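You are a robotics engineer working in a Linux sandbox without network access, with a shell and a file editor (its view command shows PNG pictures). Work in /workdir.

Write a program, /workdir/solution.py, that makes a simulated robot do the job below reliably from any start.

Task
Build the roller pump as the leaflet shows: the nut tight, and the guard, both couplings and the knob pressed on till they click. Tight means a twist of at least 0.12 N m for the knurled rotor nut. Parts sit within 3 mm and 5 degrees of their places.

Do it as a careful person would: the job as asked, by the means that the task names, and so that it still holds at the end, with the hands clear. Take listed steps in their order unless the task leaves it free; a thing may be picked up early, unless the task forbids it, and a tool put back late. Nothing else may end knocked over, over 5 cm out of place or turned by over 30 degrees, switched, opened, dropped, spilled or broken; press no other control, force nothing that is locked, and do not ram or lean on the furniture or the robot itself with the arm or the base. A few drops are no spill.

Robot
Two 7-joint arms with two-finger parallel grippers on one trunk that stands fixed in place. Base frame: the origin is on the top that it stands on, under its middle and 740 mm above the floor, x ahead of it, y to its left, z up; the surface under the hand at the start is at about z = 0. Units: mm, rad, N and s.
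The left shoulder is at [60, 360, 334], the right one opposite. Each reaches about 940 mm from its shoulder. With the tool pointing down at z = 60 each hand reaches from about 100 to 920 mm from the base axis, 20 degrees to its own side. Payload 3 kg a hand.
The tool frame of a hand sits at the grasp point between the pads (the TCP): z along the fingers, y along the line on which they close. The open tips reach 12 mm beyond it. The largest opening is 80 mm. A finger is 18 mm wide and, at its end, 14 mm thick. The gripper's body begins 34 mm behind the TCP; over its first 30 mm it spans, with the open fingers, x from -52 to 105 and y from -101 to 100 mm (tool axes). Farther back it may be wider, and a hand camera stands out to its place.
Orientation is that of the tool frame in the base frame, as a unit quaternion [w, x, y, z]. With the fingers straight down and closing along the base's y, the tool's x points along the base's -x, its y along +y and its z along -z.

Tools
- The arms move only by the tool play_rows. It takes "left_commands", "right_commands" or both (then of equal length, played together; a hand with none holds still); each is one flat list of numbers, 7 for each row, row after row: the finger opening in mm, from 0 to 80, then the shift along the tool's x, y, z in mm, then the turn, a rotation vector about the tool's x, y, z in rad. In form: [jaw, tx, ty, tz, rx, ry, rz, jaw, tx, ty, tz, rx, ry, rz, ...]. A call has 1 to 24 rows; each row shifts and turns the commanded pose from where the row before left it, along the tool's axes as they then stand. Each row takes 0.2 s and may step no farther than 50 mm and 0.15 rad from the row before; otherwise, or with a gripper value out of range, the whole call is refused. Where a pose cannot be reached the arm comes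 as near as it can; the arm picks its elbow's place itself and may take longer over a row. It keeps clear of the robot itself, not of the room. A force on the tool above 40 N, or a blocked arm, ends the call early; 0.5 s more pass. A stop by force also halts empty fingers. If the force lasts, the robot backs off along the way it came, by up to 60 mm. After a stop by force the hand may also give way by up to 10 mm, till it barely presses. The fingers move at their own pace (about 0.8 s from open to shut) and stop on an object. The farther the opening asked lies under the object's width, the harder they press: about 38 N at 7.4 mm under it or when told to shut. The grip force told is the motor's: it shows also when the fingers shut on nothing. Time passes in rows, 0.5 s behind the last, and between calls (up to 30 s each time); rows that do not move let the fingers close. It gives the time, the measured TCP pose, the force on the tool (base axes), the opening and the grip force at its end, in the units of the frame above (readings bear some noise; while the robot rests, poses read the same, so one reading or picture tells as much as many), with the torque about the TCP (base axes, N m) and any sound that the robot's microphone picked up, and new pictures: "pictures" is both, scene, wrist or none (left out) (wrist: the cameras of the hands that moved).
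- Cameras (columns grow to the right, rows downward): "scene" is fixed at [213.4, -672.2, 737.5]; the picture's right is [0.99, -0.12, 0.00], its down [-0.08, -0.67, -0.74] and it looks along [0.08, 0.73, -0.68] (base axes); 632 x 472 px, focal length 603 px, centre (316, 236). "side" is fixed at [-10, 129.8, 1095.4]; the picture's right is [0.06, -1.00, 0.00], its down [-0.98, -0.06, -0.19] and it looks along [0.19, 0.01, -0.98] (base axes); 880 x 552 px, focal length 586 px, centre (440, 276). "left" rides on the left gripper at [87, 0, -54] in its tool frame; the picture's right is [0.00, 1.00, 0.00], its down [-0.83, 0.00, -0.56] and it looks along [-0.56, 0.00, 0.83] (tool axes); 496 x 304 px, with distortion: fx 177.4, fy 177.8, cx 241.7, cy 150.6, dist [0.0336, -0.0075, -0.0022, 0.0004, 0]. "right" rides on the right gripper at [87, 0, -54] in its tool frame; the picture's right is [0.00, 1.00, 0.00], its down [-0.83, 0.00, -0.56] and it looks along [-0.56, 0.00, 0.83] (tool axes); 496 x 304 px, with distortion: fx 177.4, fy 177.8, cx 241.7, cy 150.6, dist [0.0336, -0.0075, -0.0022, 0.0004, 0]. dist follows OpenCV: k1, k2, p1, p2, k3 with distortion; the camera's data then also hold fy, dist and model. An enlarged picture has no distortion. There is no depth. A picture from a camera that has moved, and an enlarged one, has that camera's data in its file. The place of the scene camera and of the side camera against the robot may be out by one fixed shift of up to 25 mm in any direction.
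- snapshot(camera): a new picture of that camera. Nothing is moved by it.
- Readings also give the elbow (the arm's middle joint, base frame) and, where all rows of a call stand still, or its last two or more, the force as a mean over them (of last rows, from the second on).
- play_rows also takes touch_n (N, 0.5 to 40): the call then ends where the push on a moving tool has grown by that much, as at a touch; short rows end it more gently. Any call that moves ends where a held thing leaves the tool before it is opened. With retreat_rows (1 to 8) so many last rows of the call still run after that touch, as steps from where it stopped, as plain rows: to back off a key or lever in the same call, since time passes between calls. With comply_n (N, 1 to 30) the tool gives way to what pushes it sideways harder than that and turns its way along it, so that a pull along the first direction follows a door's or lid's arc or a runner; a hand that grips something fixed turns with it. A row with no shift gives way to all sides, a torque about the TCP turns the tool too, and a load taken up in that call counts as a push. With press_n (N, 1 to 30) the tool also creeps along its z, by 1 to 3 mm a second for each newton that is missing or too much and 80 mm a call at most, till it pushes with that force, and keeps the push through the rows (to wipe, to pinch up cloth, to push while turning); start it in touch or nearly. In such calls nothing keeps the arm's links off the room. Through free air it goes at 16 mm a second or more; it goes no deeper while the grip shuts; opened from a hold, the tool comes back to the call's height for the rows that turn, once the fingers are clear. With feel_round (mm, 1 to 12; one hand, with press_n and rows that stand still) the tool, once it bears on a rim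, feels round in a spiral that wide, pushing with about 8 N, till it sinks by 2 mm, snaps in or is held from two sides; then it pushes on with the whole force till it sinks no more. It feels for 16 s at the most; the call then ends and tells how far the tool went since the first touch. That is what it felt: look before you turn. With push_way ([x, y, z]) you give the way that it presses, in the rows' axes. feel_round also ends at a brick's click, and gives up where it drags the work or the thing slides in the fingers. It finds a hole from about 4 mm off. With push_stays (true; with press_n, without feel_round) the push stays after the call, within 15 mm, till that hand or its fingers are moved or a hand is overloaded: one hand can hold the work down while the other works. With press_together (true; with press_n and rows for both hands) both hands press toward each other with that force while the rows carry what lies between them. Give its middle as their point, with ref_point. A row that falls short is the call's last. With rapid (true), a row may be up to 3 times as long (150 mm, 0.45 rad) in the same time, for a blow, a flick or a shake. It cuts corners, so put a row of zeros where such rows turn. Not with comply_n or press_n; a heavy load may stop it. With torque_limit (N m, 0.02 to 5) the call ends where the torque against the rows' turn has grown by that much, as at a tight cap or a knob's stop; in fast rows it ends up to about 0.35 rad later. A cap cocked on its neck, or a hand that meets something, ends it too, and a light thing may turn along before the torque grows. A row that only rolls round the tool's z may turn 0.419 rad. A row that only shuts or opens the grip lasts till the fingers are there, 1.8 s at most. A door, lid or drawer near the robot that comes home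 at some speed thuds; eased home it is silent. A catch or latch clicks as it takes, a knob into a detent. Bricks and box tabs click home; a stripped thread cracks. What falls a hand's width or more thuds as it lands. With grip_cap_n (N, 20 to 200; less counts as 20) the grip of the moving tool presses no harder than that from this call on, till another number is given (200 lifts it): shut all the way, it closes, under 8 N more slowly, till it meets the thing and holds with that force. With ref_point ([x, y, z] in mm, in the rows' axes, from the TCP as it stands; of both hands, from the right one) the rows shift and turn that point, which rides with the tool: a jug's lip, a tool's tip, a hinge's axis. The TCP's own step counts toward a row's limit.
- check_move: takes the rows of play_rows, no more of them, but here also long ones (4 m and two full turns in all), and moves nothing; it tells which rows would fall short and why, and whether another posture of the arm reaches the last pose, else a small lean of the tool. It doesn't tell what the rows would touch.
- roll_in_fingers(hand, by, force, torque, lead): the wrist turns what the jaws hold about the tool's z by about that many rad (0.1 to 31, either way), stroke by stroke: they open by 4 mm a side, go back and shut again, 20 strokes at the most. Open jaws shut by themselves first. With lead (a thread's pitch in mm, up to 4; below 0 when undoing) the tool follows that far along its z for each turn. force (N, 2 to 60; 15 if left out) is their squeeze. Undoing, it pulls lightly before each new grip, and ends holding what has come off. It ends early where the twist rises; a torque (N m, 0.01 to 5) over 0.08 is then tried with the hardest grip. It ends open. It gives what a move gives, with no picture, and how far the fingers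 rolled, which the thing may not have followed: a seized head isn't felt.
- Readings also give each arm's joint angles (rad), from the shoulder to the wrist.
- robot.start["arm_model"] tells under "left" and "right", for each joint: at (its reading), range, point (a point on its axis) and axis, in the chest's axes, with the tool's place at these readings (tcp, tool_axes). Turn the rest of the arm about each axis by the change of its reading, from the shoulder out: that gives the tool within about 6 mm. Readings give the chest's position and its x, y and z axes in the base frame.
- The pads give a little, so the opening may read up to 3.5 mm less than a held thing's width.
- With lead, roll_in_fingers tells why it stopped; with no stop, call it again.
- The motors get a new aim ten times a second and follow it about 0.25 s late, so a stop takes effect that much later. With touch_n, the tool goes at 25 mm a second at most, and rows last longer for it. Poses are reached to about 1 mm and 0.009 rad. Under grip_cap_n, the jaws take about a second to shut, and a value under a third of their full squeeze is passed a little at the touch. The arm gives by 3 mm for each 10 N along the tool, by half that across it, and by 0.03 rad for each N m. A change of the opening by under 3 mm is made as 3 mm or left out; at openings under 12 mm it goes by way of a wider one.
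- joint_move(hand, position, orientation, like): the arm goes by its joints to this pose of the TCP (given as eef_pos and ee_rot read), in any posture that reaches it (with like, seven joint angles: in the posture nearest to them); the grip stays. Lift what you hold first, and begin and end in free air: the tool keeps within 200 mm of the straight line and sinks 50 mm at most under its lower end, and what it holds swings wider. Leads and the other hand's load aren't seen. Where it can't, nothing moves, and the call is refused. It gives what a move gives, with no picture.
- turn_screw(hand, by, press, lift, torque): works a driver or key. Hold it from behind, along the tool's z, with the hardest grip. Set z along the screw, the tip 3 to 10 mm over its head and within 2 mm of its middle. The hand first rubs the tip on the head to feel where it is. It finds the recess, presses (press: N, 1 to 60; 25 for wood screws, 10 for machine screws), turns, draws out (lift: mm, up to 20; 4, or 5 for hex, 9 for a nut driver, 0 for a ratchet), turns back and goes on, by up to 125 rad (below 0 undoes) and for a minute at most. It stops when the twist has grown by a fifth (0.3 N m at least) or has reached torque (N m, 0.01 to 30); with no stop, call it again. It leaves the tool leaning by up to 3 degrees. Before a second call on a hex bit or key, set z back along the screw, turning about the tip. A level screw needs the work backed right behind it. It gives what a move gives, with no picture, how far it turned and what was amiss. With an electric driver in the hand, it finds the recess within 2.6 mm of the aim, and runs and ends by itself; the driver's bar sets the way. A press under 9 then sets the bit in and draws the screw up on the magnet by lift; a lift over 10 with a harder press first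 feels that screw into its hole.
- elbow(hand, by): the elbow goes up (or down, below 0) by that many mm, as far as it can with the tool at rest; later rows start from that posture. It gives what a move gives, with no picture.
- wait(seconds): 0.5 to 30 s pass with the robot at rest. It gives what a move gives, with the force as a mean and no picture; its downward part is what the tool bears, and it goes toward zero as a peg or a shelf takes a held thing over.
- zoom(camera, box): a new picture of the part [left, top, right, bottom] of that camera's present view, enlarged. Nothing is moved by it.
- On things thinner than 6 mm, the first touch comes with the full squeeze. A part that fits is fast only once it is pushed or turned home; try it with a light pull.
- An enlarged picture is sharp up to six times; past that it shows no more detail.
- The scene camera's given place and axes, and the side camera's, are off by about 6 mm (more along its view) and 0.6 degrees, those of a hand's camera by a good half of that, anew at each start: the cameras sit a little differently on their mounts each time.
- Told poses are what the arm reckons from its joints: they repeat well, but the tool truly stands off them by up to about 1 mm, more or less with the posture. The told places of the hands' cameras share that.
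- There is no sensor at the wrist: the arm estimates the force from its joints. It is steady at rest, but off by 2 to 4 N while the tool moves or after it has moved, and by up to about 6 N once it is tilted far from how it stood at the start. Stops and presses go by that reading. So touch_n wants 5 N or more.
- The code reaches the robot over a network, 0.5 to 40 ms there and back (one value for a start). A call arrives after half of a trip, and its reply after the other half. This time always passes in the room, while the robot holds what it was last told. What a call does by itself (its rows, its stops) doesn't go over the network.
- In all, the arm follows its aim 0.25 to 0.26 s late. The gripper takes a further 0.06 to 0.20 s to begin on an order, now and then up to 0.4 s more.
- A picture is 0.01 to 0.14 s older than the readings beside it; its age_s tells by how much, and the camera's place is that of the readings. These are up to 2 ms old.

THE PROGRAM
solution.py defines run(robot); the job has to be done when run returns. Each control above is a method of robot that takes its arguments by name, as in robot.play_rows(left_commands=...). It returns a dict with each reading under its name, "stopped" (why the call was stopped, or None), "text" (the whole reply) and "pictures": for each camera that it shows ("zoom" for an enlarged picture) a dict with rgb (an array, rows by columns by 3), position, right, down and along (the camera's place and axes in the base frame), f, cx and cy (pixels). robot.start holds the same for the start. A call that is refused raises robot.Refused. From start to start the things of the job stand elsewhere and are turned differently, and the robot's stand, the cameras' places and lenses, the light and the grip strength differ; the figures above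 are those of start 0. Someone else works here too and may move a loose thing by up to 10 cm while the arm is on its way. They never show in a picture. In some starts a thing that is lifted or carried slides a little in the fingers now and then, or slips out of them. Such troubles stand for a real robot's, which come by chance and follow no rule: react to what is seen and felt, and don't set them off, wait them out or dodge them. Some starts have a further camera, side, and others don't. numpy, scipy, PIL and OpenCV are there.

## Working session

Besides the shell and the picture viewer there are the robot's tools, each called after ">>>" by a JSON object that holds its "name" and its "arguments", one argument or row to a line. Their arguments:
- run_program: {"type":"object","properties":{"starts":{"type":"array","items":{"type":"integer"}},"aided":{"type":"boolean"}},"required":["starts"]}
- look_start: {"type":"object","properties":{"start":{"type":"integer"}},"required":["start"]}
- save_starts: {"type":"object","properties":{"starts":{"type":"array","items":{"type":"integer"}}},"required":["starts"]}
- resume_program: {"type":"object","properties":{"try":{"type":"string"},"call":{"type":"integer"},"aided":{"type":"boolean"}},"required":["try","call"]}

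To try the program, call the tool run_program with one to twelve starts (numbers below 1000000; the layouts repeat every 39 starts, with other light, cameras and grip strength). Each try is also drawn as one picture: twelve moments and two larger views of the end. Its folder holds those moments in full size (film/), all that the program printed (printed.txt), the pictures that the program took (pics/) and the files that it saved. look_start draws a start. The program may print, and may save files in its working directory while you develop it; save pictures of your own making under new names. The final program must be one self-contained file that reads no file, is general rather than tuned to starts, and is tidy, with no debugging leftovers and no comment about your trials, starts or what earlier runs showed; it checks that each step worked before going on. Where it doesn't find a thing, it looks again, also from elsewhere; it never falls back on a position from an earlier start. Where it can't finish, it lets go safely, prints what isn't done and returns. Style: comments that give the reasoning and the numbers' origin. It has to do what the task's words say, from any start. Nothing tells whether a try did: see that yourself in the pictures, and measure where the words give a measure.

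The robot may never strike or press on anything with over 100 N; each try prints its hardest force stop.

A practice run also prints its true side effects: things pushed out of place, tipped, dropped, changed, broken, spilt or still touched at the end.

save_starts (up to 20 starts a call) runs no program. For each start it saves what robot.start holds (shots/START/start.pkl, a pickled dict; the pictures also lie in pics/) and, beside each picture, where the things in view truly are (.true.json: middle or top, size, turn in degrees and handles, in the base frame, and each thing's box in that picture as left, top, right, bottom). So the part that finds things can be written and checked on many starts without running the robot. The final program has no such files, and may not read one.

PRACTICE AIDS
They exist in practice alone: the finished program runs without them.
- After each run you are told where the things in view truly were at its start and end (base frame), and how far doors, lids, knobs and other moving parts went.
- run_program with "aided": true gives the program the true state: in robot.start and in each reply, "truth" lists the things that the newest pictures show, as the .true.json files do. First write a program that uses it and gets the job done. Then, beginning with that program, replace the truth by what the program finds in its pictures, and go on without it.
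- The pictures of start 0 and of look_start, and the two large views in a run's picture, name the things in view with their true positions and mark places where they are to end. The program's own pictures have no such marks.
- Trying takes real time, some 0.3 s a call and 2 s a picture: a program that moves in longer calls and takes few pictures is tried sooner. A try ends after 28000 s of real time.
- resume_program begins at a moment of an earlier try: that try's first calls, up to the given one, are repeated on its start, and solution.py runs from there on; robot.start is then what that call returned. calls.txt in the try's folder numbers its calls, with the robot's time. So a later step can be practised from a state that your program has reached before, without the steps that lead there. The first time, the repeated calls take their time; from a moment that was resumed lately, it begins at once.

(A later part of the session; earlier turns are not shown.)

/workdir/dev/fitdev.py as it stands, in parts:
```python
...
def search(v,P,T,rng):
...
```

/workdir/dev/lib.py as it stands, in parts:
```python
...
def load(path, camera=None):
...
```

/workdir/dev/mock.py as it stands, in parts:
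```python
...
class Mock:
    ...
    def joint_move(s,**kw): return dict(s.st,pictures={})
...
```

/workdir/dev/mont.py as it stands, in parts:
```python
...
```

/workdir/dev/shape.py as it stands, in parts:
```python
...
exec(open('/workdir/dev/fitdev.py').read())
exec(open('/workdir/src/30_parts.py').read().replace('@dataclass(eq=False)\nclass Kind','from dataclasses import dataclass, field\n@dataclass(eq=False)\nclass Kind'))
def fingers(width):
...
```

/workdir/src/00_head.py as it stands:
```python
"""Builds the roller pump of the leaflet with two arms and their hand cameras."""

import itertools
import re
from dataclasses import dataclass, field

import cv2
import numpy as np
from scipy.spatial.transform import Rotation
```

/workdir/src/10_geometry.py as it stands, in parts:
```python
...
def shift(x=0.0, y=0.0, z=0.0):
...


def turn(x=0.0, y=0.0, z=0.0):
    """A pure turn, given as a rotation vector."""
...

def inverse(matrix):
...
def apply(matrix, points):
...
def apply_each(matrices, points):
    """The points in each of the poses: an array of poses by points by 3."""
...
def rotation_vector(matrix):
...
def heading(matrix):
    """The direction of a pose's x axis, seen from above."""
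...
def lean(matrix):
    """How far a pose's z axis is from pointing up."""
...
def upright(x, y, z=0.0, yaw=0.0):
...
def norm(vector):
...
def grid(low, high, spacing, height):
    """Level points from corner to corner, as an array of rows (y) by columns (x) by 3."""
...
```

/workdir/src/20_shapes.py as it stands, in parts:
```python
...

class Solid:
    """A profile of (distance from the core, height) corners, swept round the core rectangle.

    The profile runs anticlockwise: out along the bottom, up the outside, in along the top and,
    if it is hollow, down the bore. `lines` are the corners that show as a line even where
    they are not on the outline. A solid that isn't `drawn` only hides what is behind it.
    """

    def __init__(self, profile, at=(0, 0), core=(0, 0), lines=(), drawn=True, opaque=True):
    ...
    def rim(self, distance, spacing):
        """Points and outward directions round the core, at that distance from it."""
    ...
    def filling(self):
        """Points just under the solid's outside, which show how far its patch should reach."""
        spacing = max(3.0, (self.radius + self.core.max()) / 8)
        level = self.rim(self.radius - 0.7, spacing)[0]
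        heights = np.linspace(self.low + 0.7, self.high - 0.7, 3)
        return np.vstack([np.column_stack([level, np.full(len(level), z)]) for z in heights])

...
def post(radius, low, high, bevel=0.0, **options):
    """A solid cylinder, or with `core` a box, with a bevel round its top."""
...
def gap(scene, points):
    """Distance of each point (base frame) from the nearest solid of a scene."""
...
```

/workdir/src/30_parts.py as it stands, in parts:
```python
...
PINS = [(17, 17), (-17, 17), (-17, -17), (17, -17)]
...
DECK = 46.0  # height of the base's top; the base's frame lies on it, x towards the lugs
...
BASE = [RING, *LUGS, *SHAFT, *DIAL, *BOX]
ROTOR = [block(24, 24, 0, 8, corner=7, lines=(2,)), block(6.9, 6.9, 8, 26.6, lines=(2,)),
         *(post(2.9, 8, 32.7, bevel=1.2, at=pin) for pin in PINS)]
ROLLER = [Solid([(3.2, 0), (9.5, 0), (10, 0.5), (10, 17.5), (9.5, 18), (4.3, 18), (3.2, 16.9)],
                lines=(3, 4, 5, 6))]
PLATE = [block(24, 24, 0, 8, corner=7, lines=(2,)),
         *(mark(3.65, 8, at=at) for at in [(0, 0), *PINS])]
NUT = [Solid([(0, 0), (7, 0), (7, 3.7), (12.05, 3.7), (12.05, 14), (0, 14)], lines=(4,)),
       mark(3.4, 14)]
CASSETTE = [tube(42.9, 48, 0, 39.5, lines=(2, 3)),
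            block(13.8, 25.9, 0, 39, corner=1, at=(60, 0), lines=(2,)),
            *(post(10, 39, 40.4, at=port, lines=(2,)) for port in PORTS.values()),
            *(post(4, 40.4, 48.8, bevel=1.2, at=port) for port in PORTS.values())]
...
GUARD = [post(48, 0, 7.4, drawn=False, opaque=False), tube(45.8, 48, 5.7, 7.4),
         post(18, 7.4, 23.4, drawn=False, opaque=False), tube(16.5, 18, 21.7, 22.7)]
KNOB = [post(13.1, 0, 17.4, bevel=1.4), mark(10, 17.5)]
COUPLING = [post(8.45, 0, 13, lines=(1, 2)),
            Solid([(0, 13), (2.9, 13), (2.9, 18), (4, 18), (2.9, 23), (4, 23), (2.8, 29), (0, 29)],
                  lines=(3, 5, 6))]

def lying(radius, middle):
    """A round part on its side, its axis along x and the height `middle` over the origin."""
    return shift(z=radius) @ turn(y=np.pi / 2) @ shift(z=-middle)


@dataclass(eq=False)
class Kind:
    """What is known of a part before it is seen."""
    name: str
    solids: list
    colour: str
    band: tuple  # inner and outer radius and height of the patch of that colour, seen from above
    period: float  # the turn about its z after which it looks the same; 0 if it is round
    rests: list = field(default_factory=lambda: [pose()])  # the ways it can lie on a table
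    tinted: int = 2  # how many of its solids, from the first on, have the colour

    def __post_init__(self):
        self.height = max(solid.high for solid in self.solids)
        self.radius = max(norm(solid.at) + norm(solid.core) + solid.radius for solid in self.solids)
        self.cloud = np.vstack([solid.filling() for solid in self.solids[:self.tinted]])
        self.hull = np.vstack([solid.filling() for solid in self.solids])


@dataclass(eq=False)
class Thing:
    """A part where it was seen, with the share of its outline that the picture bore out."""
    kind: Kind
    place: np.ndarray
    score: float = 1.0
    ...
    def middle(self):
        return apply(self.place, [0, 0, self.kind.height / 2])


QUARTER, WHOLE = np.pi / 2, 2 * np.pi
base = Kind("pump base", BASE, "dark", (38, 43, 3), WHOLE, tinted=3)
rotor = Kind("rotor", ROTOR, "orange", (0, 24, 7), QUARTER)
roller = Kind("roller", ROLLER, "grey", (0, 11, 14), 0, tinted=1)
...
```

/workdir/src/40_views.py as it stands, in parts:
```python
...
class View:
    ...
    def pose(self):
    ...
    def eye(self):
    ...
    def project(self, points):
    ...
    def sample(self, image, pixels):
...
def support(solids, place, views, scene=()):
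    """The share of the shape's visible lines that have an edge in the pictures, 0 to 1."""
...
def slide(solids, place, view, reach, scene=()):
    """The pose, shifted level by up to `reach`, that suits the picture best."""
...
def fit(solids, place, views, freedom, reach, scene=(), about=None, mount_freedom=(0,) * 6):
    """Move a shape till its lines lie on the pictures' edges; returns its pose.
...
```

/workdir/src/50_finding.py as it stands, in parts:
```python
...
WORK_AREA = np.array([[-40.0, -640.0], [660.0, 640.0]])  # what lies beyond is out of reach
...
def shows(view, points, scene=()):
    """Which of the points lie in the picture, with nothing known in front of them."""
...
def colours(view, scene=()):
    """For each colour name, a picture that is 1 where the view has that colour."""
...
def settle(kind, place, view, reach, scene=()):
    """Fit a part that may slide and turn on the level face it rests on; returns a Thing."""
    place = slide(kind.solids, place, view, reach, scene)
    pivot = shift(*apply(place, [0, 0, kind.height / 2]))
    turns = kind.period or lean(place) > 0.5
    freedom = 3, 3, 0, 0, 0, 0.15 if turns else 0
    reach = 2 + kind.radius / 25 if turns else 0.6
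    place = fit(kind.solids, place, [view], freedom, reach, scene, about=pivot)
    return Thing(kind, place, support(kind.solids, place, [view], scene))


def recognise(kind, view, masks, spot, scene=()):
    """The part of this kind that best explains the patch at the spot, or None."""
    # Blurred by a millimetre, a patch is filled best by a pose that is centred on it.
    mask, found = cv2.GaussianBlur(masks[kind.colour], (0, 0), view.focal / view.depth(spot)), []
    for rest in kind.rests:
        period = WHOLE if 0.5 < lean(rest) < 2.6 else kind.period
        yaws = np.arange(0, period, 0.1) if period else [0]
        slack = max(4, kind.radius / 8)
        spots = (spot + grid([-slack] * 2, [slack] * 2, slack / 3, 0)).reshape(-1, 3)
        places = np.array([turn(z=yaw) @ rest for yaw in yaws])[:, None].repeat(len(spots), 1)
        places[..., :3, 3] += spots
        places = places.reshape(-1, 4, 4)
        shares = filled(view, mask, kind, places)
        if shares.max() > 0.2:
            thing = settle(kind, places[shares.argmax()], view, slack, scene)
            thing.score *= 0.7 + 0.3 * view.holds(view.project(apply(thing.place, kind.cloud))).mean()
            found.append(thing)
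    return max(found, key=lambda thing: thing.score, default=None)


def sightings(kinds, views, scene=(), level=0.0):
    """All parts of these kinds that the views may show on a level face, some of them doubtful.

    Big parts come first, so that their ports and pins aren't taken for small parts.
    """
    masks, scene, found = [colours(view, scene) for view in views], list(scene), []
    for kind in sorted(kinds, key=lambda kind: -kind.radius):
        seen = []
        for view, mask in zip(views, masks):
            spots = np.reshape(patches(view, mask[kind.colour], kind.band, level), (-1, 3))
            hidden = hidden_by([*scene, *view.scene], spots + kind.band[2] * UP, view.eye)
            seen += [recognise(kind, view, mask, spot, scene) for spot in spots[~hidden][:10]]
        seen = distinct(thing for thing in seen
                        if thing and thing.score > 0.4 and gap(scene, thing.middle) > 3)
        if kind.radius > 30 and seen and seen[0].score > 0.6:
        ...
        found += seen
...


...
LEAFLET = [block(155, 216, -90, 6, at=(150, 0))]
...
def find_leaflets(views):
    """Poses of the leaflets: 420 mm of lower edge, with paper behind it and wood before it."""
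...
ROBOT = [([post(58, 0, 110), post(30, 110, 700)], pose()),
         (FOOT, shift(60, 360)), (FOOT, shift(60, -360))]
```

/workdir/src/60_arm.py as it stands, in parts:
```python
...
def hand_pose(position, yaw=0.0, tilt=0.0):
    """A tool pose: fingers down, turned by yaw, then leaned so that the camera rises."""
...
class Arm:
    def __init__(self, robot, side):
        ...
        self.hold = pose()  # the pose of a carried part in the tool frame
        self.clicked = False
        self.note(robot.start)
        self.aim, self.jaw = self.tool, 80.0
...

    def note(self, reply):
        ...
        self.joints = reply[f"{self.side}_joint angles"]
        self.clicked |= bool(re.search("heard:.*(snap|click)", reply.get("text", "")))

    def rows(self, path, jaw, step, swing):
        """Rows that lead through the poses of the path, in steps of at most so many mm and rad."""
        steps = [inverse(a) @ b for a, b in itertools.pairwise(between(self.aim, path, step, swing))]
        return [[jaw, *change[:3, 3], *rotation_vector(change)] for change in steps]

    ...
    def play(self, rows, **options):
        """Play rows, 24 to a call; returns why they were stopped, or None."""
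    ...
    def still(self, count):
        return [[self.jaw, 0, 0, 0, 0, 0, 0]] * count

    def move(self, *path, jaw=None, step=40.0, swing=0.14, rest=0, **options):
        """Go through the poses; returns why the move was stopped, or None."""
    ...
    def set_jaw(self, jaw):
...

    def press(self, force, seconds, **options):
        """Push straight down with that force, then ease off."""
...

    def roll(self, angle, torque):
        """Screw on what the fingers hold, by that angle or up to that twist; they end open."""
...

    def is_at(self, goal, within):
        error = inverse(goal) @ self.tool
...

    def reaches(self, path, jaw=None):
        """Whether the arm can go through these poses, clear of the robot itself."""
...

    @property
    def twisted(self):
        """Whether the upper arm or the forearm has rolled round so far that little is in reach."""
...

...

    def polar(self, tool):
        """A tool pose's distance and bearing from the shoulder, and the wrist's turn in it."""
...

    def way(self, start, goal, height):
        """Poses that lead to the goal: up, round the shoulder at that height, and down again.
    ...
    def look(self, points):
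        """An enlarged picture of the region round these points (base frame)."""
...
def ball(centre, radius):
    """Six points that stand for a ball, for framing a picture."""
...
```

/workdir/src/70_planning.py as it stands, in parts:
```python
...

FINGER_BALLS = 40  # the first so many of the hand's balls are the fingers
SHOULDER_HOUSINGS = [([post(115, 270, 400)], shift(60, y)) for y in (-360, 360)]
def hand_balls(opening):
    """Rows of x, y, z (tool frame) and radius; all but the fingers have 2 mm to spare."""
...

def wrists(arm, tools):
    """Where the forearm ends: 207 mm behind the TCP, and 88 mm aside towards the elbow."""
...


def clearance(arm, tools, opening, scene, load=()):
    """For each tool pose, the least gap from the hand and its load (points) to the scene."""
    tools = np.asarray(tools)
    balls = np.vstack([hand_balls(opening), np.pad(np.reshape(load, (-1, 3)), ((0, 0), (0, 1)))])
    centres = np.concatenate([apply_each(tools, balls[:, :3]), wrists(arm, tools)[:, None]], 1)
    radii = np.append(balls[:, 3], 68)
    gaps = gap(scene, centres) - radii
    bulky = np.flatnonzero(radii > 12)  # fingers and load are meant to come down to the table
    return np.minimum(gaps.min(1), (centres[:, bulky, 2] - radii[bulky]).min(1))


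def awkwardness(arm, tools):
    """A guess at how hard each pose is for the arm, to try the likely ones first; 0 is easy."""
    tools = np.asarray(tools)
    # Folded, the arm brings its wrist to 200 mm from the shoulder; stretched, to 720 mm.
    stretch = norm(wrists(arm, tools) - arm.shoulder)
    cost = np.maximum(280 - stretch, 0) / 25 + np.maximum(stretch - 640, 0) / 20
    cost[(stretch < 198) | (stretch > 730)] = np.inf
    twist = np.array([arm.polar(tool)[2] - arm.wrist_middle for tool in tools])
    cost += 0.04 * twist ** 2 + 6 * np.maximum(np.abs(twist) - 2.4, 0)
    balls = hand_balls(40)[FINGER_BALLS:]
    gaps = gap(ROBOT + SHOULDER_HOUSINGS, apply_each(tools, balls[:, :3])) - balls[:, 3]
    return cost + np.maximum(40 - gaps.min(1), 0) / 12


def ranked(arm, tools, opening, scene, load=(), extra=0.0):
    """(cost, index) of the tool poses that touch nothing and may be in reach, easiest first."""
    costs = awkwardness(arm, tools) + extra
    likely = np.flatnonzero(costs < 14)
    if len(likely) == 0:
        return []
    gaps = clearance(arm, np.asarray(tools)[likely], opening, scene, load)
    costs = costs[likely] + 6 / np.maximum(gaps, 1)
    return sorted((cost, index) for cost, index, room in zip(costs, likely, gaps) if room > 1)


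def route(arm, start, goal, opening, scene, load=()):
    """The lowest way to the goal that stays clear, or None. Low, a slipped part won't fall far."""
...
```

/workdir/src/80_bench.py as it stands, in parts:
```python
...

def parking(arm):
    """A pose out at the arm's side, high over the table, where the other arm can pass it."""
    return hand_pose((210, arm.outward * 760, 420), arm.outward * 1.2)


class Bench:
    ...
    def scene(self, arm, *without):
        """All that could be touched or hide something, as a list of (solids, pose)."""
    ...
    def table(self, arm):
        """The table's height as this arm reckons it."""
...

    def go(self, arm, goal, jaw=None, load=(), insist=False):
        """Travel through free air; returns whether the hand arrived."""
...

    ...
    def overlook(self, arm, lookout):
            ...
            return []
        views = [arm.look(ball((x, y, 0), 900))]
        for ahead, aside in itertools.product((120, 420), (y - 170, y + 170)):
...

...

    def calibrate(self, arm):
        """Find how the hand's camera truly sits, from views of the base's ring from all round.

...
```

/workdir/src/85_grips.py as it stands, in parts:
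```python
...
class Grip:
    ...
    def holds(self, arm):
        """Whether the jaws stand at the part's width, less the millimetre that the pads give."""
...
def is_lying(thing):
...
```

```bash
cd /workdir && cp -r src /tmp/src_030 && python3 - <<'E'
import re
def sub(path, old, new):
    t = open(path).read(); assert t.count(old) == 1, (path, old[:60], t.count(old)); open(path, 'w').write(t.replace(old, new))
A = 'src/60_arm.py'
sub(A, "        self.clicked = False\n", "        self.clicked = False  # whether a push fit was heard to click, and not to come off since\n")
sub(A, '''        self.clicked |= bool(re.search("heard:.*(snap|click)", reply.get("text", "")))
''', '''        for heard in re.findall("heard:.*", reply.get("text", "")):
            for sound in re.findall("snap|click|pop", heard):
                self.clicked = sound != "pop"
''')
sub(A, "return [[jaw, *change[:3, 3]", "return [[min(jaw, 80), *change[:3, 3]")
sub(A, "return [[self.jaw, 0, 0, 0, 0, 0, 0]] * count", "return [[min(self.jaw, 80), 0, 0, 0, 0, 0, 0]] * count")
t = open(A).read()
a, b = t.index("    def press(self"), t.index("    def roll(self")
t = t[:a] + '''    def push(self, force):
        """Push straight down, up to that force or a click; then ease off.

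        The arm is a spring of 3 to 6 N a millimetre, so lowering its aim by 1 mm at a time raises
        the force without the overshoot that press_n has on a hard seat.
        """
        for _ in range(30):
            lower = shift(z=-1) @ self.aim
            stopped = self.play(self.rows([lower], self.jaw, 2, 1) + self.still(3))
            self.aim = self.tool if stopped else lower
            note('    push', self.tool[2, 3], self.aim[2, 3], self.force) if force > 10 else 0  #DEV
            if stopped or self.clicked or self.force[2] > force:
                break
        # Some push is left on, since even a small pull draws a fit off again.
        self.move(shift(z=-0.5) @ self.tool, step=2)

    def feel_for_hole(self):
        """Press lightly and feel round in a small spiral, till the part drops on."""
        self.play(self.still(5), press_n=8, feel_round=2,
                  push_way=[float(value) for value in -self.tool[2, :3]])
        pushed = self.tool
        # The aim is left as far below the tool as the arm gives, 0.3 mm for each newton.
        self.aim = pushed if self.reply["stopped"] else shift(z=-0.3 * self.force[2]) @ pushed
        self.move(pushed)

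''' + t[b:]
a, b = t.index("    @property\n    def twisted"), t.index("    def polar(")
t = t[:a] + '''    def swing(self, goal):
        """Rise, then go to a high pose by the joints; returns whether the hand arrived.

        Rows let the upper arm and the forearm roll round by and by, till little is in reach.
        This ends with both straight and the elbow up.
        """
        self.move(shift(z=max(goal[2, 3] - self.aim[2, 3], 0)) @ self.aim)
        x, y, z, w = Rotation.from_matrix(goal[:3, :3]).as_quat().tolist()
        _, bearing, twist = self.polar(goal)
        try:
            self.note(self.robot.joint_move(
                hand=self.side, position=goal[:3, 3].tolist(), orientation=[w, x, y, z],
                like=[float(bearing), 0, 0, 2.2, 0, 1.0, float(twist)]))
        except self.robot.Refused as refusal:
            note('   swing refused', self.side, goal[:3, 3], str(refusal)[:200])  #DEV
            return False
        self.aim = goal if self.is_at(goal, 2.5) else self.tool
        return self.aim is goal

''' + t[b:]
open(A, 'w').write(t)

P = 'src/70_planning.py'
t = open(P).read()
a, b = t.index("FINGER_BALLS = 40"), t.index("def wrists(")
t = t[:a] + '''# Balls as x, y, z (tool frame, jaws shut) and radius. All but the fingers have 2 mm to spare.
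FINGER = ([(x, y, z, 4) for x in (-5, 0, 5) for y in (4, 10) for z in (8, 2, -4)]
          + [(0, 14, -16, 12), (0, 17, -29, 12)])
HAND = np.array([*((x, y, z, 22) for x in (-11, 11) for y in np.linspace(-82, 82, 9)
                   for z in (-57, -83)),
                 (92, 0, -62, 22), (62, 0, -80, 20),  # the camera and its bracket
                 (-40, -12, -69, 18), (-40, 12, -69, 18),  # the plug
                 (0, 0, -130, 48), (0, 0, -170, 55), (0, 0, -215, 62), (0, 0, -255, 62)])
SHOULDER_HOUSINGS = [([post(115, 270, 400)], shift(60, y)) for y in (-360, 360)]


''' + t[b:]
a, b = t.index("def clearance("), t.index("def awkwardness(")
t = t[:a] + '''def clearance(arm, tools, opening, scene, load=()):
    """For each tool pose, the least gap from the hand and its load (points) to the scene.

    The opening of the jaws is one for all, or one for each pose.
    """
    tools, finger = np.asarray(tools), np.array(FINGER, float)
    bulk = np.concatenate([apply_each(tools, HAND[:, :3]), wrists(arm, tools)[:, None]], 1)
    radii = np.append(HAND[:, 3], 68)
    # Only fingers and load are meant to come down to the table.
    gaps = [np.minimum(gap(scene, bulk), bulk[..., 2]) - radii,
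            gap(scene, apply_each(tools, np.reshape(load, (-1, 3))))]
    apart = np.reshape(opening, (-1, 1, 1)) / 2 * tools[:, None, :3, 1]
    for side in (-1, 1):
        centres = apply_each(tools, finger[:, :3] * [1, side, 1]) + side * apart
        gaps.append(gap(scene, centres) - finger[:, 3])
    return np.hstack(gaps).min(1)


''' + t[b:]
open(P, 'w').write(t)
sub(P, '''    balls = hand_balls(40)[FINGER_BALLS:]
    gaps = gap(ROBOT + SHOULDER_HOUSINGS, apply_each(tools, balls[:, :3])) - balls[:, 3]
''', '''    gaps = gap(ROBOT + SHOULDER_HOUSINGS, apply_each(tools, HAND[:, :3])) - HAND[:, 3]
''')
sub(P, '''    gaps = clearance(arm, np.asarray(tools)[likely], opening, scene, load)
''', '''    opening = np.broadcast_to(opening, len(costs))
    gaps = clearance(arm, np.asarray(tools)[likely], opening[likely], scene)
''')
sub(P, "def ranked(arm, tools, opening, scene, load=(), extra=0.0):", "def ranked(arm, tools, opening, scene, extra=0.0):")
sub(P, "likely = np.flatnonzero(costs < 14)", "likely = np.flatnonzero(costs < 25)")

B = 'src/80_bench.py'
sub(B, '''def parking(arm):
    """A pose out at the arm's side, high over the table, where the other arm can pass it."""
    return hand_pose((210, arm.outward * 760, 420), arm.outward * 1.2)
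''', '''HIGH = 420.0  # from here a move by the joints, which may sink by 50 mm, clears the leaflets


def parking(arm):
    """A pose out at the arm's side, where the other arm can pass it."""
    return hand_pose((210, arm.outward * 760, HIGH), arm.outward * 1.2)


def ready(arm, tool):
    """A high pose in front of the robot, from which the arm comes to that one with little turning."""
    radius, bearing, twist = arm.polar(tool)
    bearing = np.clip(bearing, -1.15, 1.15)
    radius = np.clip(radius, 370, min(370 / np.cos(bearing), 550))
    level = arm.shoulder[:2] + radius * np.array([np.cos(bearing), np.sin(bearing)])
    return hand_pose((*level, HIGH), bearing - twist)
''')
t = open(B).read()
a, b = t.index("    def go(self"), t.index("        views = [arm.look(ball((x, y, 0), 900))]")
t = t[:a] + '''    def go(self, arm, goal, jaw=None, load=()):
        """Travel through free air; returns whether the hand arrived."""
        opening = arm.width if jaw is None else max(jaw, arm.width)
        path = route(arm, arm.aim, goal, opening, self.scene(arm), load)
        if not (path and arm.reaches(path, opening)):
            return False
        # A load goes at 100 mm a second, so that it isn't thrown far if it slips.
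        if arm.move(*path, jaw=jaw, step=20 if len(load) else 40, rest=1):
            return False
        # Rows are steps from the aim, which is known only to a degree or so after a stop.
        return arm.is_at(goal, 2.5) or not arm.move(goal, rest=1) and arm.is_at(goal, 4)

    def use(self, arm):
        """Park the other arm, out of this one's way."""
        self.busy = arm
        for other in self.arms:
            if other is not arm and not (other.is_at(parking(other), 10)
                                         or other.swing(parking(other))):
                self.go(other, parking(other))

    def overlook(self, arm, lookout):
        """Go to a lookout; returns the whole view and four enlarged quarters, or nothing."""
        x, y = lookout[0], arm.outward * lookout[1]
        goal = hand_pose((x, y, HIGH), tilt=0.65)
        arm.set_jaw(80)
        if not (arm.swing(goal) or self.go(arm, goal)):
            return []
''' + t[b:]
a, b = t.index("    def calibrate(self")
E
echo; grep -n "def calibrate" src/80_bench.py; grep -c "def go" src/80_bench.py; grep -n "def ready" src/80_bench.py
```

```text
156:    def calibrate(self, arm):
1
24:def ready(arm, tool):Traceback (most recent call last):
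  File "<stdin>", line 161, in <module>
TypeError: cannot unpack non-iterable int object
```

```bash
cd /workdir && cat > src/80_bench.py <<'E'


# ---------------------------------------------------------------------------------------------
# The bench: both arms, and what is known of the table
# ---------------------------------------------------------------------------------------------

class Unfinished(Exception):
    """The job can't be carried on; the text says why."""


# Places (x, y on the arm's own side) from which a camera looks straight down from 510 mm. The
# first shows the whole work area; the others show what the pump or the fingers hid from there.
LOOKOUTS = [(430, 230), (370, -20), (440, 470), (500, 120)]
HIGH = 420.0  # from here a move by the joints, which may sink by 50 mm, clears the leaflets
PARTS = [rotor, roller, plate, nut, cassette, guard, knob, inlet, outlet]


def parking(arm):
    """A pose out at the arm's side, where the other arm can pass it."""
    return hand_pose((210, arm.outward * 760, HIGH), arm.outward * 1.2)


def ready(arm, tool):
    """A high pose, short of the leaflet, from which the arm comes to that one with least turning."""
    radius, bearing, twist = arm.polar(tool)
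    bearing = np.clip(bearing, -1.15, 1.15)
    radius = np.clip(radius, 370, min(370 / np.cos(bearing), 550))
    level = arm.shoulder[:2] + radius * np.array([np.cos(bearing), np.sin(bearing)])
    return hand_pose((*level, HIGH), bearing - twist)


class Bench:
    def __init__(self, robot):
        self.robot = robot
        self.arms = [Arm(robot, side) for side in ("left", "right")]
        self.busy = None  # the arm that is at work
        self.fixed = []  # the leaflets
        self.base = {}  # the base's pose as each arm reckons it; they differ by a millimetre
        self.loose = []  # things on the table
        self.doubted = []  # sightings that a closer look did not bear out
        self.floor = grid(*WORK_AREA, 10, 0)
        self.bare = None  # for each point of that grid, how far round it the table is bare
        self.built = [Thing(base, pose())]  # the pump so far, placed in the base's frame

    def part_of_pump(self, kind):
        return next(thing for thing in self.built if thing.kind is kind)

    def scene(self, arm, *without):
        """All that could be touched or hide something, as a list of (solids, pose)."""
        scene = list(self.fixed)
        if arm in self.base:
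            scene += [(thing.kind.solids, self.base[arm] @ thing.place)
                      for thing in self.built if thing not in without]
        return scene + [(thing.kind.solids, thing.place)
                        for thing in self.loose if thing not in without]

    def table(self, arm):
        """The table's height as this arm reckons it."""
        return self.base[arm][2, 3] - DECK

    def travel(self, arm, goal, jaw=None, load=()):
        """Go through free air, from the posture the arm is in; returns whether it arrived."""
        opening = arm.width if jaw is None else max(jaw, arm.width)
        path = route(arm, arm.aim, goal, opening, self.scene(arm), load)
        if not (path and arm.reaches(path, opening)):
            return False
        # A load goes at 100 mm a second, so that it isn't thrown far if it slips.
        if arm.move(*path, jaw=jaw, step=20 if len(load) else 40, rest=1):
            return False
        # Rows are steps from the aim, which is known only to a degree or so after a stop.
        return arm.is_at(goal, 2.5) or not arm.move(goal, rest=1) and arm.is_at(goal, 4)

    def go(self, arm, goal, jaw=None, load=()):
        """The same, with a second try from a fresh posture unless the hand has lost its load."""
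        if self.travel(arm, goal, jaw, load):
            return True
        note('   go: insisting', arm.side, goal[:3, 3], arm.joints)  #DEV
        return (not arm.lost_load and arm.swing(ready(arm, goal))
                and self.travel(arm, goal, jaw, load))

    def use(self, arm):
        """Park the other arm, out of this one's way."""
        self.busy = arm
        for other in self.arms:
            if other is not arm and not (other.is_at(parking(other), 10)
                                         or other.swing(parking(other))):
                self.go(other, parking(other))

    def overlook(self, arm, lookout):
        """Go to a lookout; returns the whole view and four enlarged quarters, or nothing."""
        x, y = lookout[0], arm.outward * lookout[1]
        goal = hand_pose((x, y, HIGH), tilt=0.65)
        arm.jaw = 80
        if not (arm.swing(goal) or self.go(arm, goal)):
            return []
        views = [arm.look(ball((x, y, 0), 900))]
        for ahead, aside in itertools.product((120, 420), (y - 170, y + 170)):
            corners = grid((ahead - 160, aside - 200), (ahead + 160, aside + 200), 80, 0)
            views.append(arm.look(corners.reshape(-1, 3)))
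        return views

    def survey(self):
        """Find the leaflets and the base, calibrate both cameras on it, then find the parts."""
        TAG[0] = 'survey'  #DEV
        views = [view for arm in self.arms for view in self.overlook(arm, LOOKOUTS[0])]
        self.fixed = [(LEAFLET, place) for place in find_leaflets(views[::5])]
        views = [view for k, view in enumerate(views) if k % 5]
        for lookout, arm in itertools.product(LOOKOUTS[1:], self.arms):
            found = sightings([base], views, self.fixed + ROBOT, DECK)
            if found and found[0].score > 0.55:
                break
            self.use(arm)
            views += self.overlook(arm, lookout)[1:]
        else:
            raise Unfinished("the pump's base was not found")
        self.base = {arm: found[0].place for arm in self.arms}
        for arm in self.arms:
            self.use(arm)
            if not (self.calibrate(arm) or self.calibrate(arm)):
                raise Unfinished(f"the {arm.side} camera could not be calibrated on the base")
        self.take_stock(views)

    def circle(self, arm, middle, radius, count):
        """Views of a place on the pump from all round, the hand leaning this way and that."""
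        views = []
        bearing = np.arctan2(*(middle - arm.shoulder)[1::-1])
        choices = list(itertools.product((0, -0.3, 0.3), (-0.3, 0, 0.3, 0.6)))
        for k, twist in enumerate(np.linspace(-2.1, 2.1, count) + arm.wrist_middle):
            # The place lies 100 mm beyond the finger tips, a little towards the camera.
            tools = [hand_pose(middle, bearing - twist + yaw, tilt) @ shift(-25, 0, -110)
                     for yaw, tilt in choices]
            liking = [abs(yaw) + 3 * abs(tilt - (0.6 if k % 2 else -0.3)) for yaw, tilt in choices]
            if k == 0:
                arm.swing(ready(arm, tools[0]))
            for _, index in ranked(arm, tools, 80, self.scene(arm), liking)[:5]:
                if self.travel(arm, tools[index], jaw=80):
                    views.append(arm.look(ball(apply(self.base[arm], (22, 0, 5)), radius)))
                    break
        return views

    def calibrate(self, arm):
        """Find how the hand's camera truly sits, from views of the base; returns whether it did.

        An error of the mount turns with the hand while the base stays put, which tells the two
        apart; the leaning views do so for the error along the tool.
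        """
        TAG[0] = 'calibrate'  #DEV
        place = self.base[arm]
        views = self.circle(arm, place[:3, 3], 80, 6)
        if len(views) < 3:
            return False
        offsets = []
        for view in views:
            # The camera may be 15 mm out. Along its view, that shows only in the ring's size.
            tries = [fit(BASE, slide(BASE, shift(*view.pose[:3, 2] * depth) @ place, view, 16),
                         [view], (5, 5, 5, 0, 0, 0.05), 3) for depth in range(-15, 16, 6)]
            seen = max(tries, key=lambda each: support(BASE, each, [view]))
            offsets += list(seen[:3, 3] - place[:3, 3])
        system = np.vstack([np.hstack([np.eye(3), -view.pose[:3, :3]]) for view in views])
        error = np.linalg.solve(system.T @ system + 0.01 * np.eye(6), system.T @ offsets)
        arm.camera.mount = arm.camera.mount @ shift(*error[3:])
        self.base[arm] = fit(BASE, shift(*error[:3]) @ place, views, (2, 2, 2, 0.003, 0.003, 0.03),
                             2.5, mount_freedom=(2, 2, 2, 0.01, 0.01, 0.01))
        note('calibrated', arm.side, len(views), 'first', error, 'mount', (inverse(arm.camera.told) @ arm.camera.mount)[:3, 3], np.degrees(rotation_vector(inverse(arm.camera.told) @ arm.camera.mount)), 'base', self.base[arm][:3, 3], np.degrees(heading(self.base[arm])), [round(support(BASE, self.base[arm], [view]), 2) for view in views])  #DEV
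        return support(BASE, self.base[arm], views) > 0.6

    def take_stock(self, views):
        """Find the parts that are still to be fitted, and the bare places, in these views."""
        arm, fitted = self.arms[0], [thing.kind for thing in self.built]
        self.loose = []
        scene = self.scene(arm) + ROBOT
        wanted = [kind for kind in PARTS if fitted.count(kind) < (len(PINS) if kind is roller else 1)]
        self.loose = sightings(wanted, views, scene)
        wood = np.zeros(self.floor.shape[:2], bool)
        for view in views:
            seen = shows(view, self.floor.reshape(-1, 3), scene).reshape(wood.shape)
            wood |= seen & (view.sample(colours(view, scene)["not wood"], view.project(self.floor)) == 0)
        self.bare = 10 * cv2.distanceTransform(np.pad(np.uint8(wood), 1), cv2.DIST_L2, 5)[1:-1, 1:-1]
        note('loose', *[f'{t.kind.name[:3]}{t.middle[0]:.0f},{t.middle[1]:.0f}' + ('L' if is_lying(t) else 'U' if lean(t.place) > 2 else '') + f':{t.score:.2f}' for t in self.loose])  #DEV

    def doubts(self, thing):
        """How often this sighting has already come to nothing."""
        return sum(other.kind is thing.kind and norm(other.middle - thing.middle) < 10
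                   for other in self.doubted)

    def seek(self, kind):
        """The likeliest loose part of a kind. While there is none or a doubtful one, look again."""
        def best():
            return max((thing for thing in self.loose if thing.kind is kind),
                       key=lambda thing: thing.score * 0.5 ** self.doubts(thing), default=None)

        views = []
        for lookout in LOOKOUTS:
            if best() and not self.doubts(best()):
                break
            TAG[0] = 'seek'  #DEV
            for arm in self.arms:
                self.use(arm)
                views += self.overlook(arm, lookout)[1:]
            self.take_stock(views)
        if not best():
            raise Unfinished(f"no {kind.name} was found")
        return best()
E
python3 - <<'E'
def sub(path, old, new):
    t = open(path).read(); assert t.count(old) == 1, (path, old[:60], t.count(old)); open(path, 'w').write(t.replace(old, new))
sub('/workdir/src/60_arm.py', '''    def is_at(self, goal''', '''    @property
    def lost_load(self):
        return "left the tool" in (self.reply.get("stopped") or "")

    def is_at(self, goal''')
R='/workdir/src/30_parts.py'
t=open(R).read()
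a,b=t.index('def lying('),t.index('@dataclass(eq=False)\nclass Kind')
t=t[:a]+t[b:]
t=t.replace('''    rests: list = field(default_factory=lambda: [pose()])  # the ways it can lie on a table
''','''    leans: tuple = (0,)  # how far it is tipped in each way that it can rest, the usual one first
''')
t=t.replace('''        self.hull = np.vstack([solid.filling() for solid in self.solids])
''','''        self.hull = np.vstack([solid.filling() for solid in self.solids])
        self.rests = [self.resting(turn(y=angle)) for angle in self.leans]

    def resting(self, turned):
        """The part's pose if, so turned, it lies on the table with its middle over the origin."""
        x, y, _ = apply(turned, (0, 0, self.height / 2))
        return shift(-x, -y, SKIN - apply(turned, self.hull)[:, 2].min()) @ turned
''')
a=t.index('QUARTER, WHOLE =')
t=t[:a]+'''QUARTER, HALF, WHOLE = np.pi / 2, np.pi, 2 * np.pi
base = Kind("pump base", BASE, "dark", (38, 43, 3), WHOLE, tinted=3)
# On its side, the rotor rests on an edge of its plate and on the tips of two pins.
rotor = Kind("rotor", ROTOR, "orange", (0, 24, 7), QUARTER, (0, QUARTER + 0.17, HALF))
roller = Kind("roller", ROLLER, "grey", (0, 11, 14), 0, (0, QUARTER), tinted=1)
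plate = Kind("plate", PLATE, "yellow", (0, 24, 6), QUARTER, (0, QUARTER), tinted=1)
nut = Kind("nut", NUT, "dark", (0, 12, 10), 0, (0, QUARTER, HALF), tinted=1)
cassette = Kind("cassette", CASSETTE, "teal", (38, 52, 30), WHOLE)
guard = Kind("guard", GUARD, "grey", (0, 47, 8), 0, tinted=1)
knob = Kind("knob", KNOB, "grey", (0, 13, 12), 0, (0, QUARTER, HALF), tinted=1)
inlet = Kind("inlet coupling", COUPLING, "blue", (0, 10, 9), 0, (QUARTER, 0))
outlet = Kind("outlet coupling", COUPLING, "red", (0, 10, 9), 0, (QUARTER, 0))
'''
open(R,'w').write(t)
S='/workdir/src/20_shapes.py'
sub(S,'class Solid:','SKIN = 0.7  # how far under its surface the points lie that stand for a solid\n\n\nclass Solid:')
sub(S,'self.rim(self.radius - 0.7, spacing)','self.rim(self.radius - SKIN, spacing)')
sub(S,'np.linspace(self.low + 0.7, self.high - 0.7, 3)','np.linspace(self.low + SKIN, self.high - SKIN, 3)')
sub('/workdir/src/00_head.py','from dataclasses import dataclass, field','from dataclasses import dataclass')
F='/workdir/src/50_finding.py'
sub(F,'''            thing.score *= 0.7 + 0.3 * view.holds(view.project(apply(thing.place, kind.cloud))).mean()
''','''            thing.score *= 0.7 + 0.3 * view.holds(view.project(apply(thing.place, kind.cloud))).mean()
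            thing.score *= 1 if rest is kind.rests[0] else 0.85  # in doubt, it rests as usual
''')
E
python3 - <<'E'
exec(open('/workdir/dev/lib.py').read())
for k in PARTS: print(k.name,[r[:3,3] for r in k.rests])
import time
def note(*a): print(*a)
for run,rng in (('030_start46',range(25,35)),('030_start46',range(1,11)),('030_start40',range(1,11)),('030_start50',range(1,11))):
    st=pickle.load(open(f'/workdir/runs/{run}/state00.pkl','rb'))
    vs=[]
    for n in rng:
        v=load(f'/workdir/runs/{run}/v{n:03d}.pkl'); v.camera.mount=st['arms'][v.d['side']=='right']['mount']; vs.append(v)
    vs=[v for k,v in enumerate(vs) if k%5]
    t0=time.time(); L=sightings(PARTS,vs,[(LEAFLET,p) for p in st['fixed']]+[(BASE,st['base'][0])]+ROBOT)
    print(run,round(time.time()-t0),*[f'{t.kind.name[:3]}{t.middle[0]:.0f},{t.middle[1]:.0f}' + ('L' if is_lying(t) else 'U' if lean(t.place) > 2 else '') + f':{t.score:.2f}' for t in L])
E
```

```text
rotor [array([0., 0., 0.]), array([-16.11,   0.  ,  24.96]), array([-0. ,  0. , 32.7])]
roller [array([0., 0., 0.]), array([-9.  ,  0.  ,  9.89])]
plate [array([0., 0., 0.]), array([-4.,  0., 24.])]
nut [array([0., 0., 0.]), array([-7.  ,  0.  , 11.95]), array([-0. ,  0. , 15.2])]
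cassette [array([0., 0., 0.])]
guard [array([0., 0., 0.])]
knob [array([0., 0., 0.]), array([-8.75,  0.  , 12.99]), array([-0. ,  0. , 18.7])]
inlet coupling [array([-14.5,   0. ,   8.3]), array([0., 0., 0.])]
outlet coupling [array([-14.5,   0. ,   8.3]), array([0., 0., 0.])]
030_start46 16 kno339,-280:1.00 gua227,-232:0.95 nut227,229:0.92 rol386,59:0.91 rol382,169:0.90 pla161,166:0.89 rol368,-10:0.89 rol124,29:0.87 rot164,-7L:0.76 cas397,-148:0.71 inl465,104L:0.61 out320,135L:0.60 nut436,542U:0.58 rol280,476:0.55 rol279,493:0.53 rol271,557L:0.50 rol272,595L:0.47 nut367,-150L:0.44
030_start46 16 kno339,-280:1.00 nut226,229:0.96 gua226,-232:0.94 rol368,-11:0.92 rol381,169:0.91 rol386,59:0.90 pla161,166:0.89 rol123,28:0.89 rot115,-50:0.76 cas397,-148:0.69 inl465,104L:0.61 rol279,476:0.60 out320,135L:0.57 rol433,539L:0.57 rol279,493:0.51 kno242,-195L:0.50 rol408,-172L:0.50 kno554,-526U:0.46 kno265,-245L:0.46 nut273,592L:0.45 rol429,-161L:0.44 kno257,-206L:0.41
030_start40 14 kno248,-334:1.00 nut205,5:1.00 gua338,-360:0.98 pla202,65:0.92 cas421,-192:0.87 rol335,71:0.86 rol457,-3:0.86 rol350,137:0.85 rol301,221:0.79 rot178,-92:0.77 kno361,353:0.62 nut281,376:0.61 out324,-472L:0.54 nut288,582:0.52 kno384,580L:0.51 nut438,440U:0.50 nut261,584L:0.49 inl385,-16L:0.49 kno377,-362L:0.47 kno360,-328L:0.40 kno340,-321L:0.40 nut275,488L:0.40
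030_start50 13 kno453,-422:1.00 nut363,168:1.00 pla370,342:1.00 gua303,-265:0.93 rol437,212:0.91 rol340,102:0.89 cas429,-73:0.88 rol203,243:0.87 rol281,154:0.86 rot116,-151:0.78 nut281,475:0.58 out487,-241L:0.57 nut438,539U:0.56 inl396,118L:0.50 kno324,-232L:0.45 rol272,555L:0.44 nut276,589L:0.43
```

```bash
cd /workdir && python3 - <<'E'
def sub(path, old, new):
    t = open(path).read(); assert t.count(old) == 1, (path, old[:60], t.count(old)); open(path, 'w').write(t.replace(old, new))
R='/workdir/src/30_parts.py'
sub(R,"self.hull = np.vstack([solid.filling() for solid in self.solids])","self.hull = np.vstack([solid.filling() for solid in self.solids\n                               if solid.high - solid.low > SKIN])")
sub(R,"x, y, _ = apply(turned, (0, 0, self.height / 2))","x, y, _ = apply(turned, (0, 0, self.cloud[:, 2].mean()))")
F='/workdir/src/50_finding.py'
sub(F,"else 0.85  # in doubt","else 0.8  # in doubt")
sub(F,"gap(scene, thing.middle) > 3)","gap(scene, thing.middle) > 6)")
sub(R,'''        return apply(self.place, [0, 0, self.kind.height / 2])
''','''        return apply(self.place, [0, 0, self.kind.height / 2])

    @property
    def lying(self):
        return 0.5 < lean(self.place) < 2.6
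''')
sub('/workdir/src/80_bench.py',"is_lying(t)","t.lying")
sub(F,"    turns = kind.period or lean(place) > 0.5\n","    turns = kind.period or Thing(kind, place).lying\n")
sub(F,"period = WHOLE if 0.5 < lean(rest) < 2.6 else kind.period","period = WHOLE if Thing(kind, rest).lying else kind.period")
E
cat > src/85_grips.py <<'E'


# ---------------------------------------------------------------------------------------------
# Grips
# ---------------------------------------------------------------------------------------------

ROUND = np.arange(24) * WHOLE / 24
SQUARE, EITHER_WAY = ROUND[::6], ROUND[::12]
SPARE = 12.0  # the jaws come this much wider than the part
RELEASE = 4.0  # and let go this much wider, since there is little room on the pump

# A stance is the hand's tilt, and how far it hangs back so that only the pads' tips take the part.
UPRIGHT = [(0, 0)]
LEANING = [(tilt, 0) for tilt in (-0.45, -0.25, 0, 0.3, 0.55, 0.7, 0.85)]  # then it meets the table
REACHING = [(-0.45, 6), (0.85, 5), (0.85, 10), (1.0, 0), (1.0, 5), (1.0, 10)]


@dataclass
class Pinch:
    """Two opposite faces of a part that the pads can take."""
    width: float
    span: tuple  # the heights between which the pads may lie
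    yaws: np.ndarray  # the hand's turns against the part
    at: tuple = (0, 0)
    cost: float = 0.0


PINCHES = {
    rotor: [Pinch(13.8, (10, 26), SQUARE), Pinch(48, (1.4, 8), SQUARE, cost=1)],
    roller: [Pinch(20, (3, 15), ROUND)],
    plate: [Pinch(48, (1.4, 6.6), SQUARE)],
    nut: [Pinch(24, (3, 14), ROUND)],
    # By the block, either way across, or by the wall above the hose.
    cassette: [Pinch(52, (24, 39), EITHER_WAY, (60, 0)),
               Pinch(32, (29, 39), EITHER_WAY + QUARTER, (58, 0), 1),
               *(Pinch(6, (29, 39), EITHER_WAY + QUARTER + a, 45 * np.array([np.cos(a), np.sin(a)]), 3)
                 for a in ROUND[4:21:2])],
    guard: [Pinch(36, (10, 23), ROUND)],
    knob: [Pinch(26, (3, 15), ROUND)],
    # Leaning pads reach 13 mm below their middle, so they take a coupling by its body's top.
    inlet: [Pinch(17, (3, 22), ROUND)],
    outlet: [Pinch(17, (3, 22), ROUND)]}


@dataclass(eq=False)
class Grip:
    """A tool pose in the frame of a part, the part's width there, and how little it is liked."""
    tool: np.ndarray
    width: float
    cost: float
    rough: bool = False  # the pads meet no faces, so the part turns as they close

    def holds(self, arm):
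        """Whether the jaws stand at the part's width, less the millimetre that the pads give."""
        return (5 if self.rough else self.width - 3.5) < arm.width < self.width + 1.5


def grip_pose(point, yaw, stance):
    """The tool pose that has the pads over the point, and their lowest corner level with it.

    A pad is taken as a square of 18 mm, with its middle 3 mm beyond the TCP.
    """
    tilt, back = stance
    rise = 9 * (np.cos(tilt) + abs(np.sin(tilt))) + 25 * max(tilt - 0.85, 0)
    return (upright(*point, yaw) @ shift(np.copysign(back, tilt), 0, rise)
            @ hand_pose((0, 0, 0), 0, tilt) @ shift(z=-3))


def stance_cost(stance):
    return abs(stance[0]) + 2 * (stance in REACHING) + stance[1] / 5


def lowest_grip(thing):
    """The height down to which the pads may come: just clear of what the thing rests on."""
    return apply(thing.place, thing.kind.hull)[:, 2].min() - SKIN + 1.4


def grips_for(thing, stances):
    """All ways to take the thing by two faces as it rests, with the jaws level."""
    grips, lowest = [], lowest_grip(thing)
    for pinch in PINCHES[thing.kind]:
        ends = apply(thing.place, [(*pinch.at, z) for z in pinch.span])
        point = *ends.mean(0)[:2], max(ends[:, 2].min() - 9 * thing.lying, lowest)
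        for yaw, stance in itertools.product(pinch.yaws, stances):
            x, y, z = (thing.place @ turn(z=yaw))[:3, 1]
            if abs(z) < 0.1:
                tool = inverse(thing.place) @ grip_pose(point, np.arctan2(-x, y), stance)
                grips.append(Grip(tool, pinch.width, pinch.cost + stance_cost(stance)))
    return grips


def rough_grips(thing, stances):
    """Ways to take the whole thing between the jaws, from any side."""
    grips, hull = [], apply(thing.place, thing.kind.hull)
    for yaw in ROUND:
        seen = apply(turn(z=-yaw), hull)
        low, high = seen.min(0), seen.max(0)
        point = *apply(turn(z=yaw), (low + high) / 2)[:2], lowest_grip(thing)
        width = high[1] - low[1] + 2 * SKIN
        if width + SPARE <= 80:
            grips += [Grip(inverse(thing.place) @ grip_pose(point, yaw, stance), width,
                           3 + stance_cost(stance), rough=True) for stance in stances]
    return grips


def hover(tool):
    """Where the camera has a clear view of what the fingers would take at this pose."""
    return shift(z=35) @ tool @ shift(z=-45)
E
python3 - <<'E'
exec(open('/workdir/dev/lib.py').read())
for s in [(0.85,0),(0.85,10),(-0.45,0),(-0.45,6),(1.0,0)]:
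    T=grip_pose((0,0,1.4),0,s); print(s,T[:3,3],T[:3,2], (apply(T,HAND[:,:3])[:,2]-HAND[:,3]).min())
E
```

```text
(0.85, 0) [ 2.25  0.   16.08] [-0.75  0.   -0.66] 13.568942257334484
(0.85, 10) [12.25  0.   16.08] [-0.75  0.   -0.66] 13.568942257334484
(-0.45, 0) [-1.3   0.   16.12] [ 0.43  0.   -0.9 ] 9.930946242865978
(-0.45, 6) [-7.3   0.   16.12] [ 0.43  0.   -0.9 ] 9.930946242865978
(1.0, 0) [ 2.52  0.   19.21] [-0.84  0.   -0.54] 4.828886246274529
```

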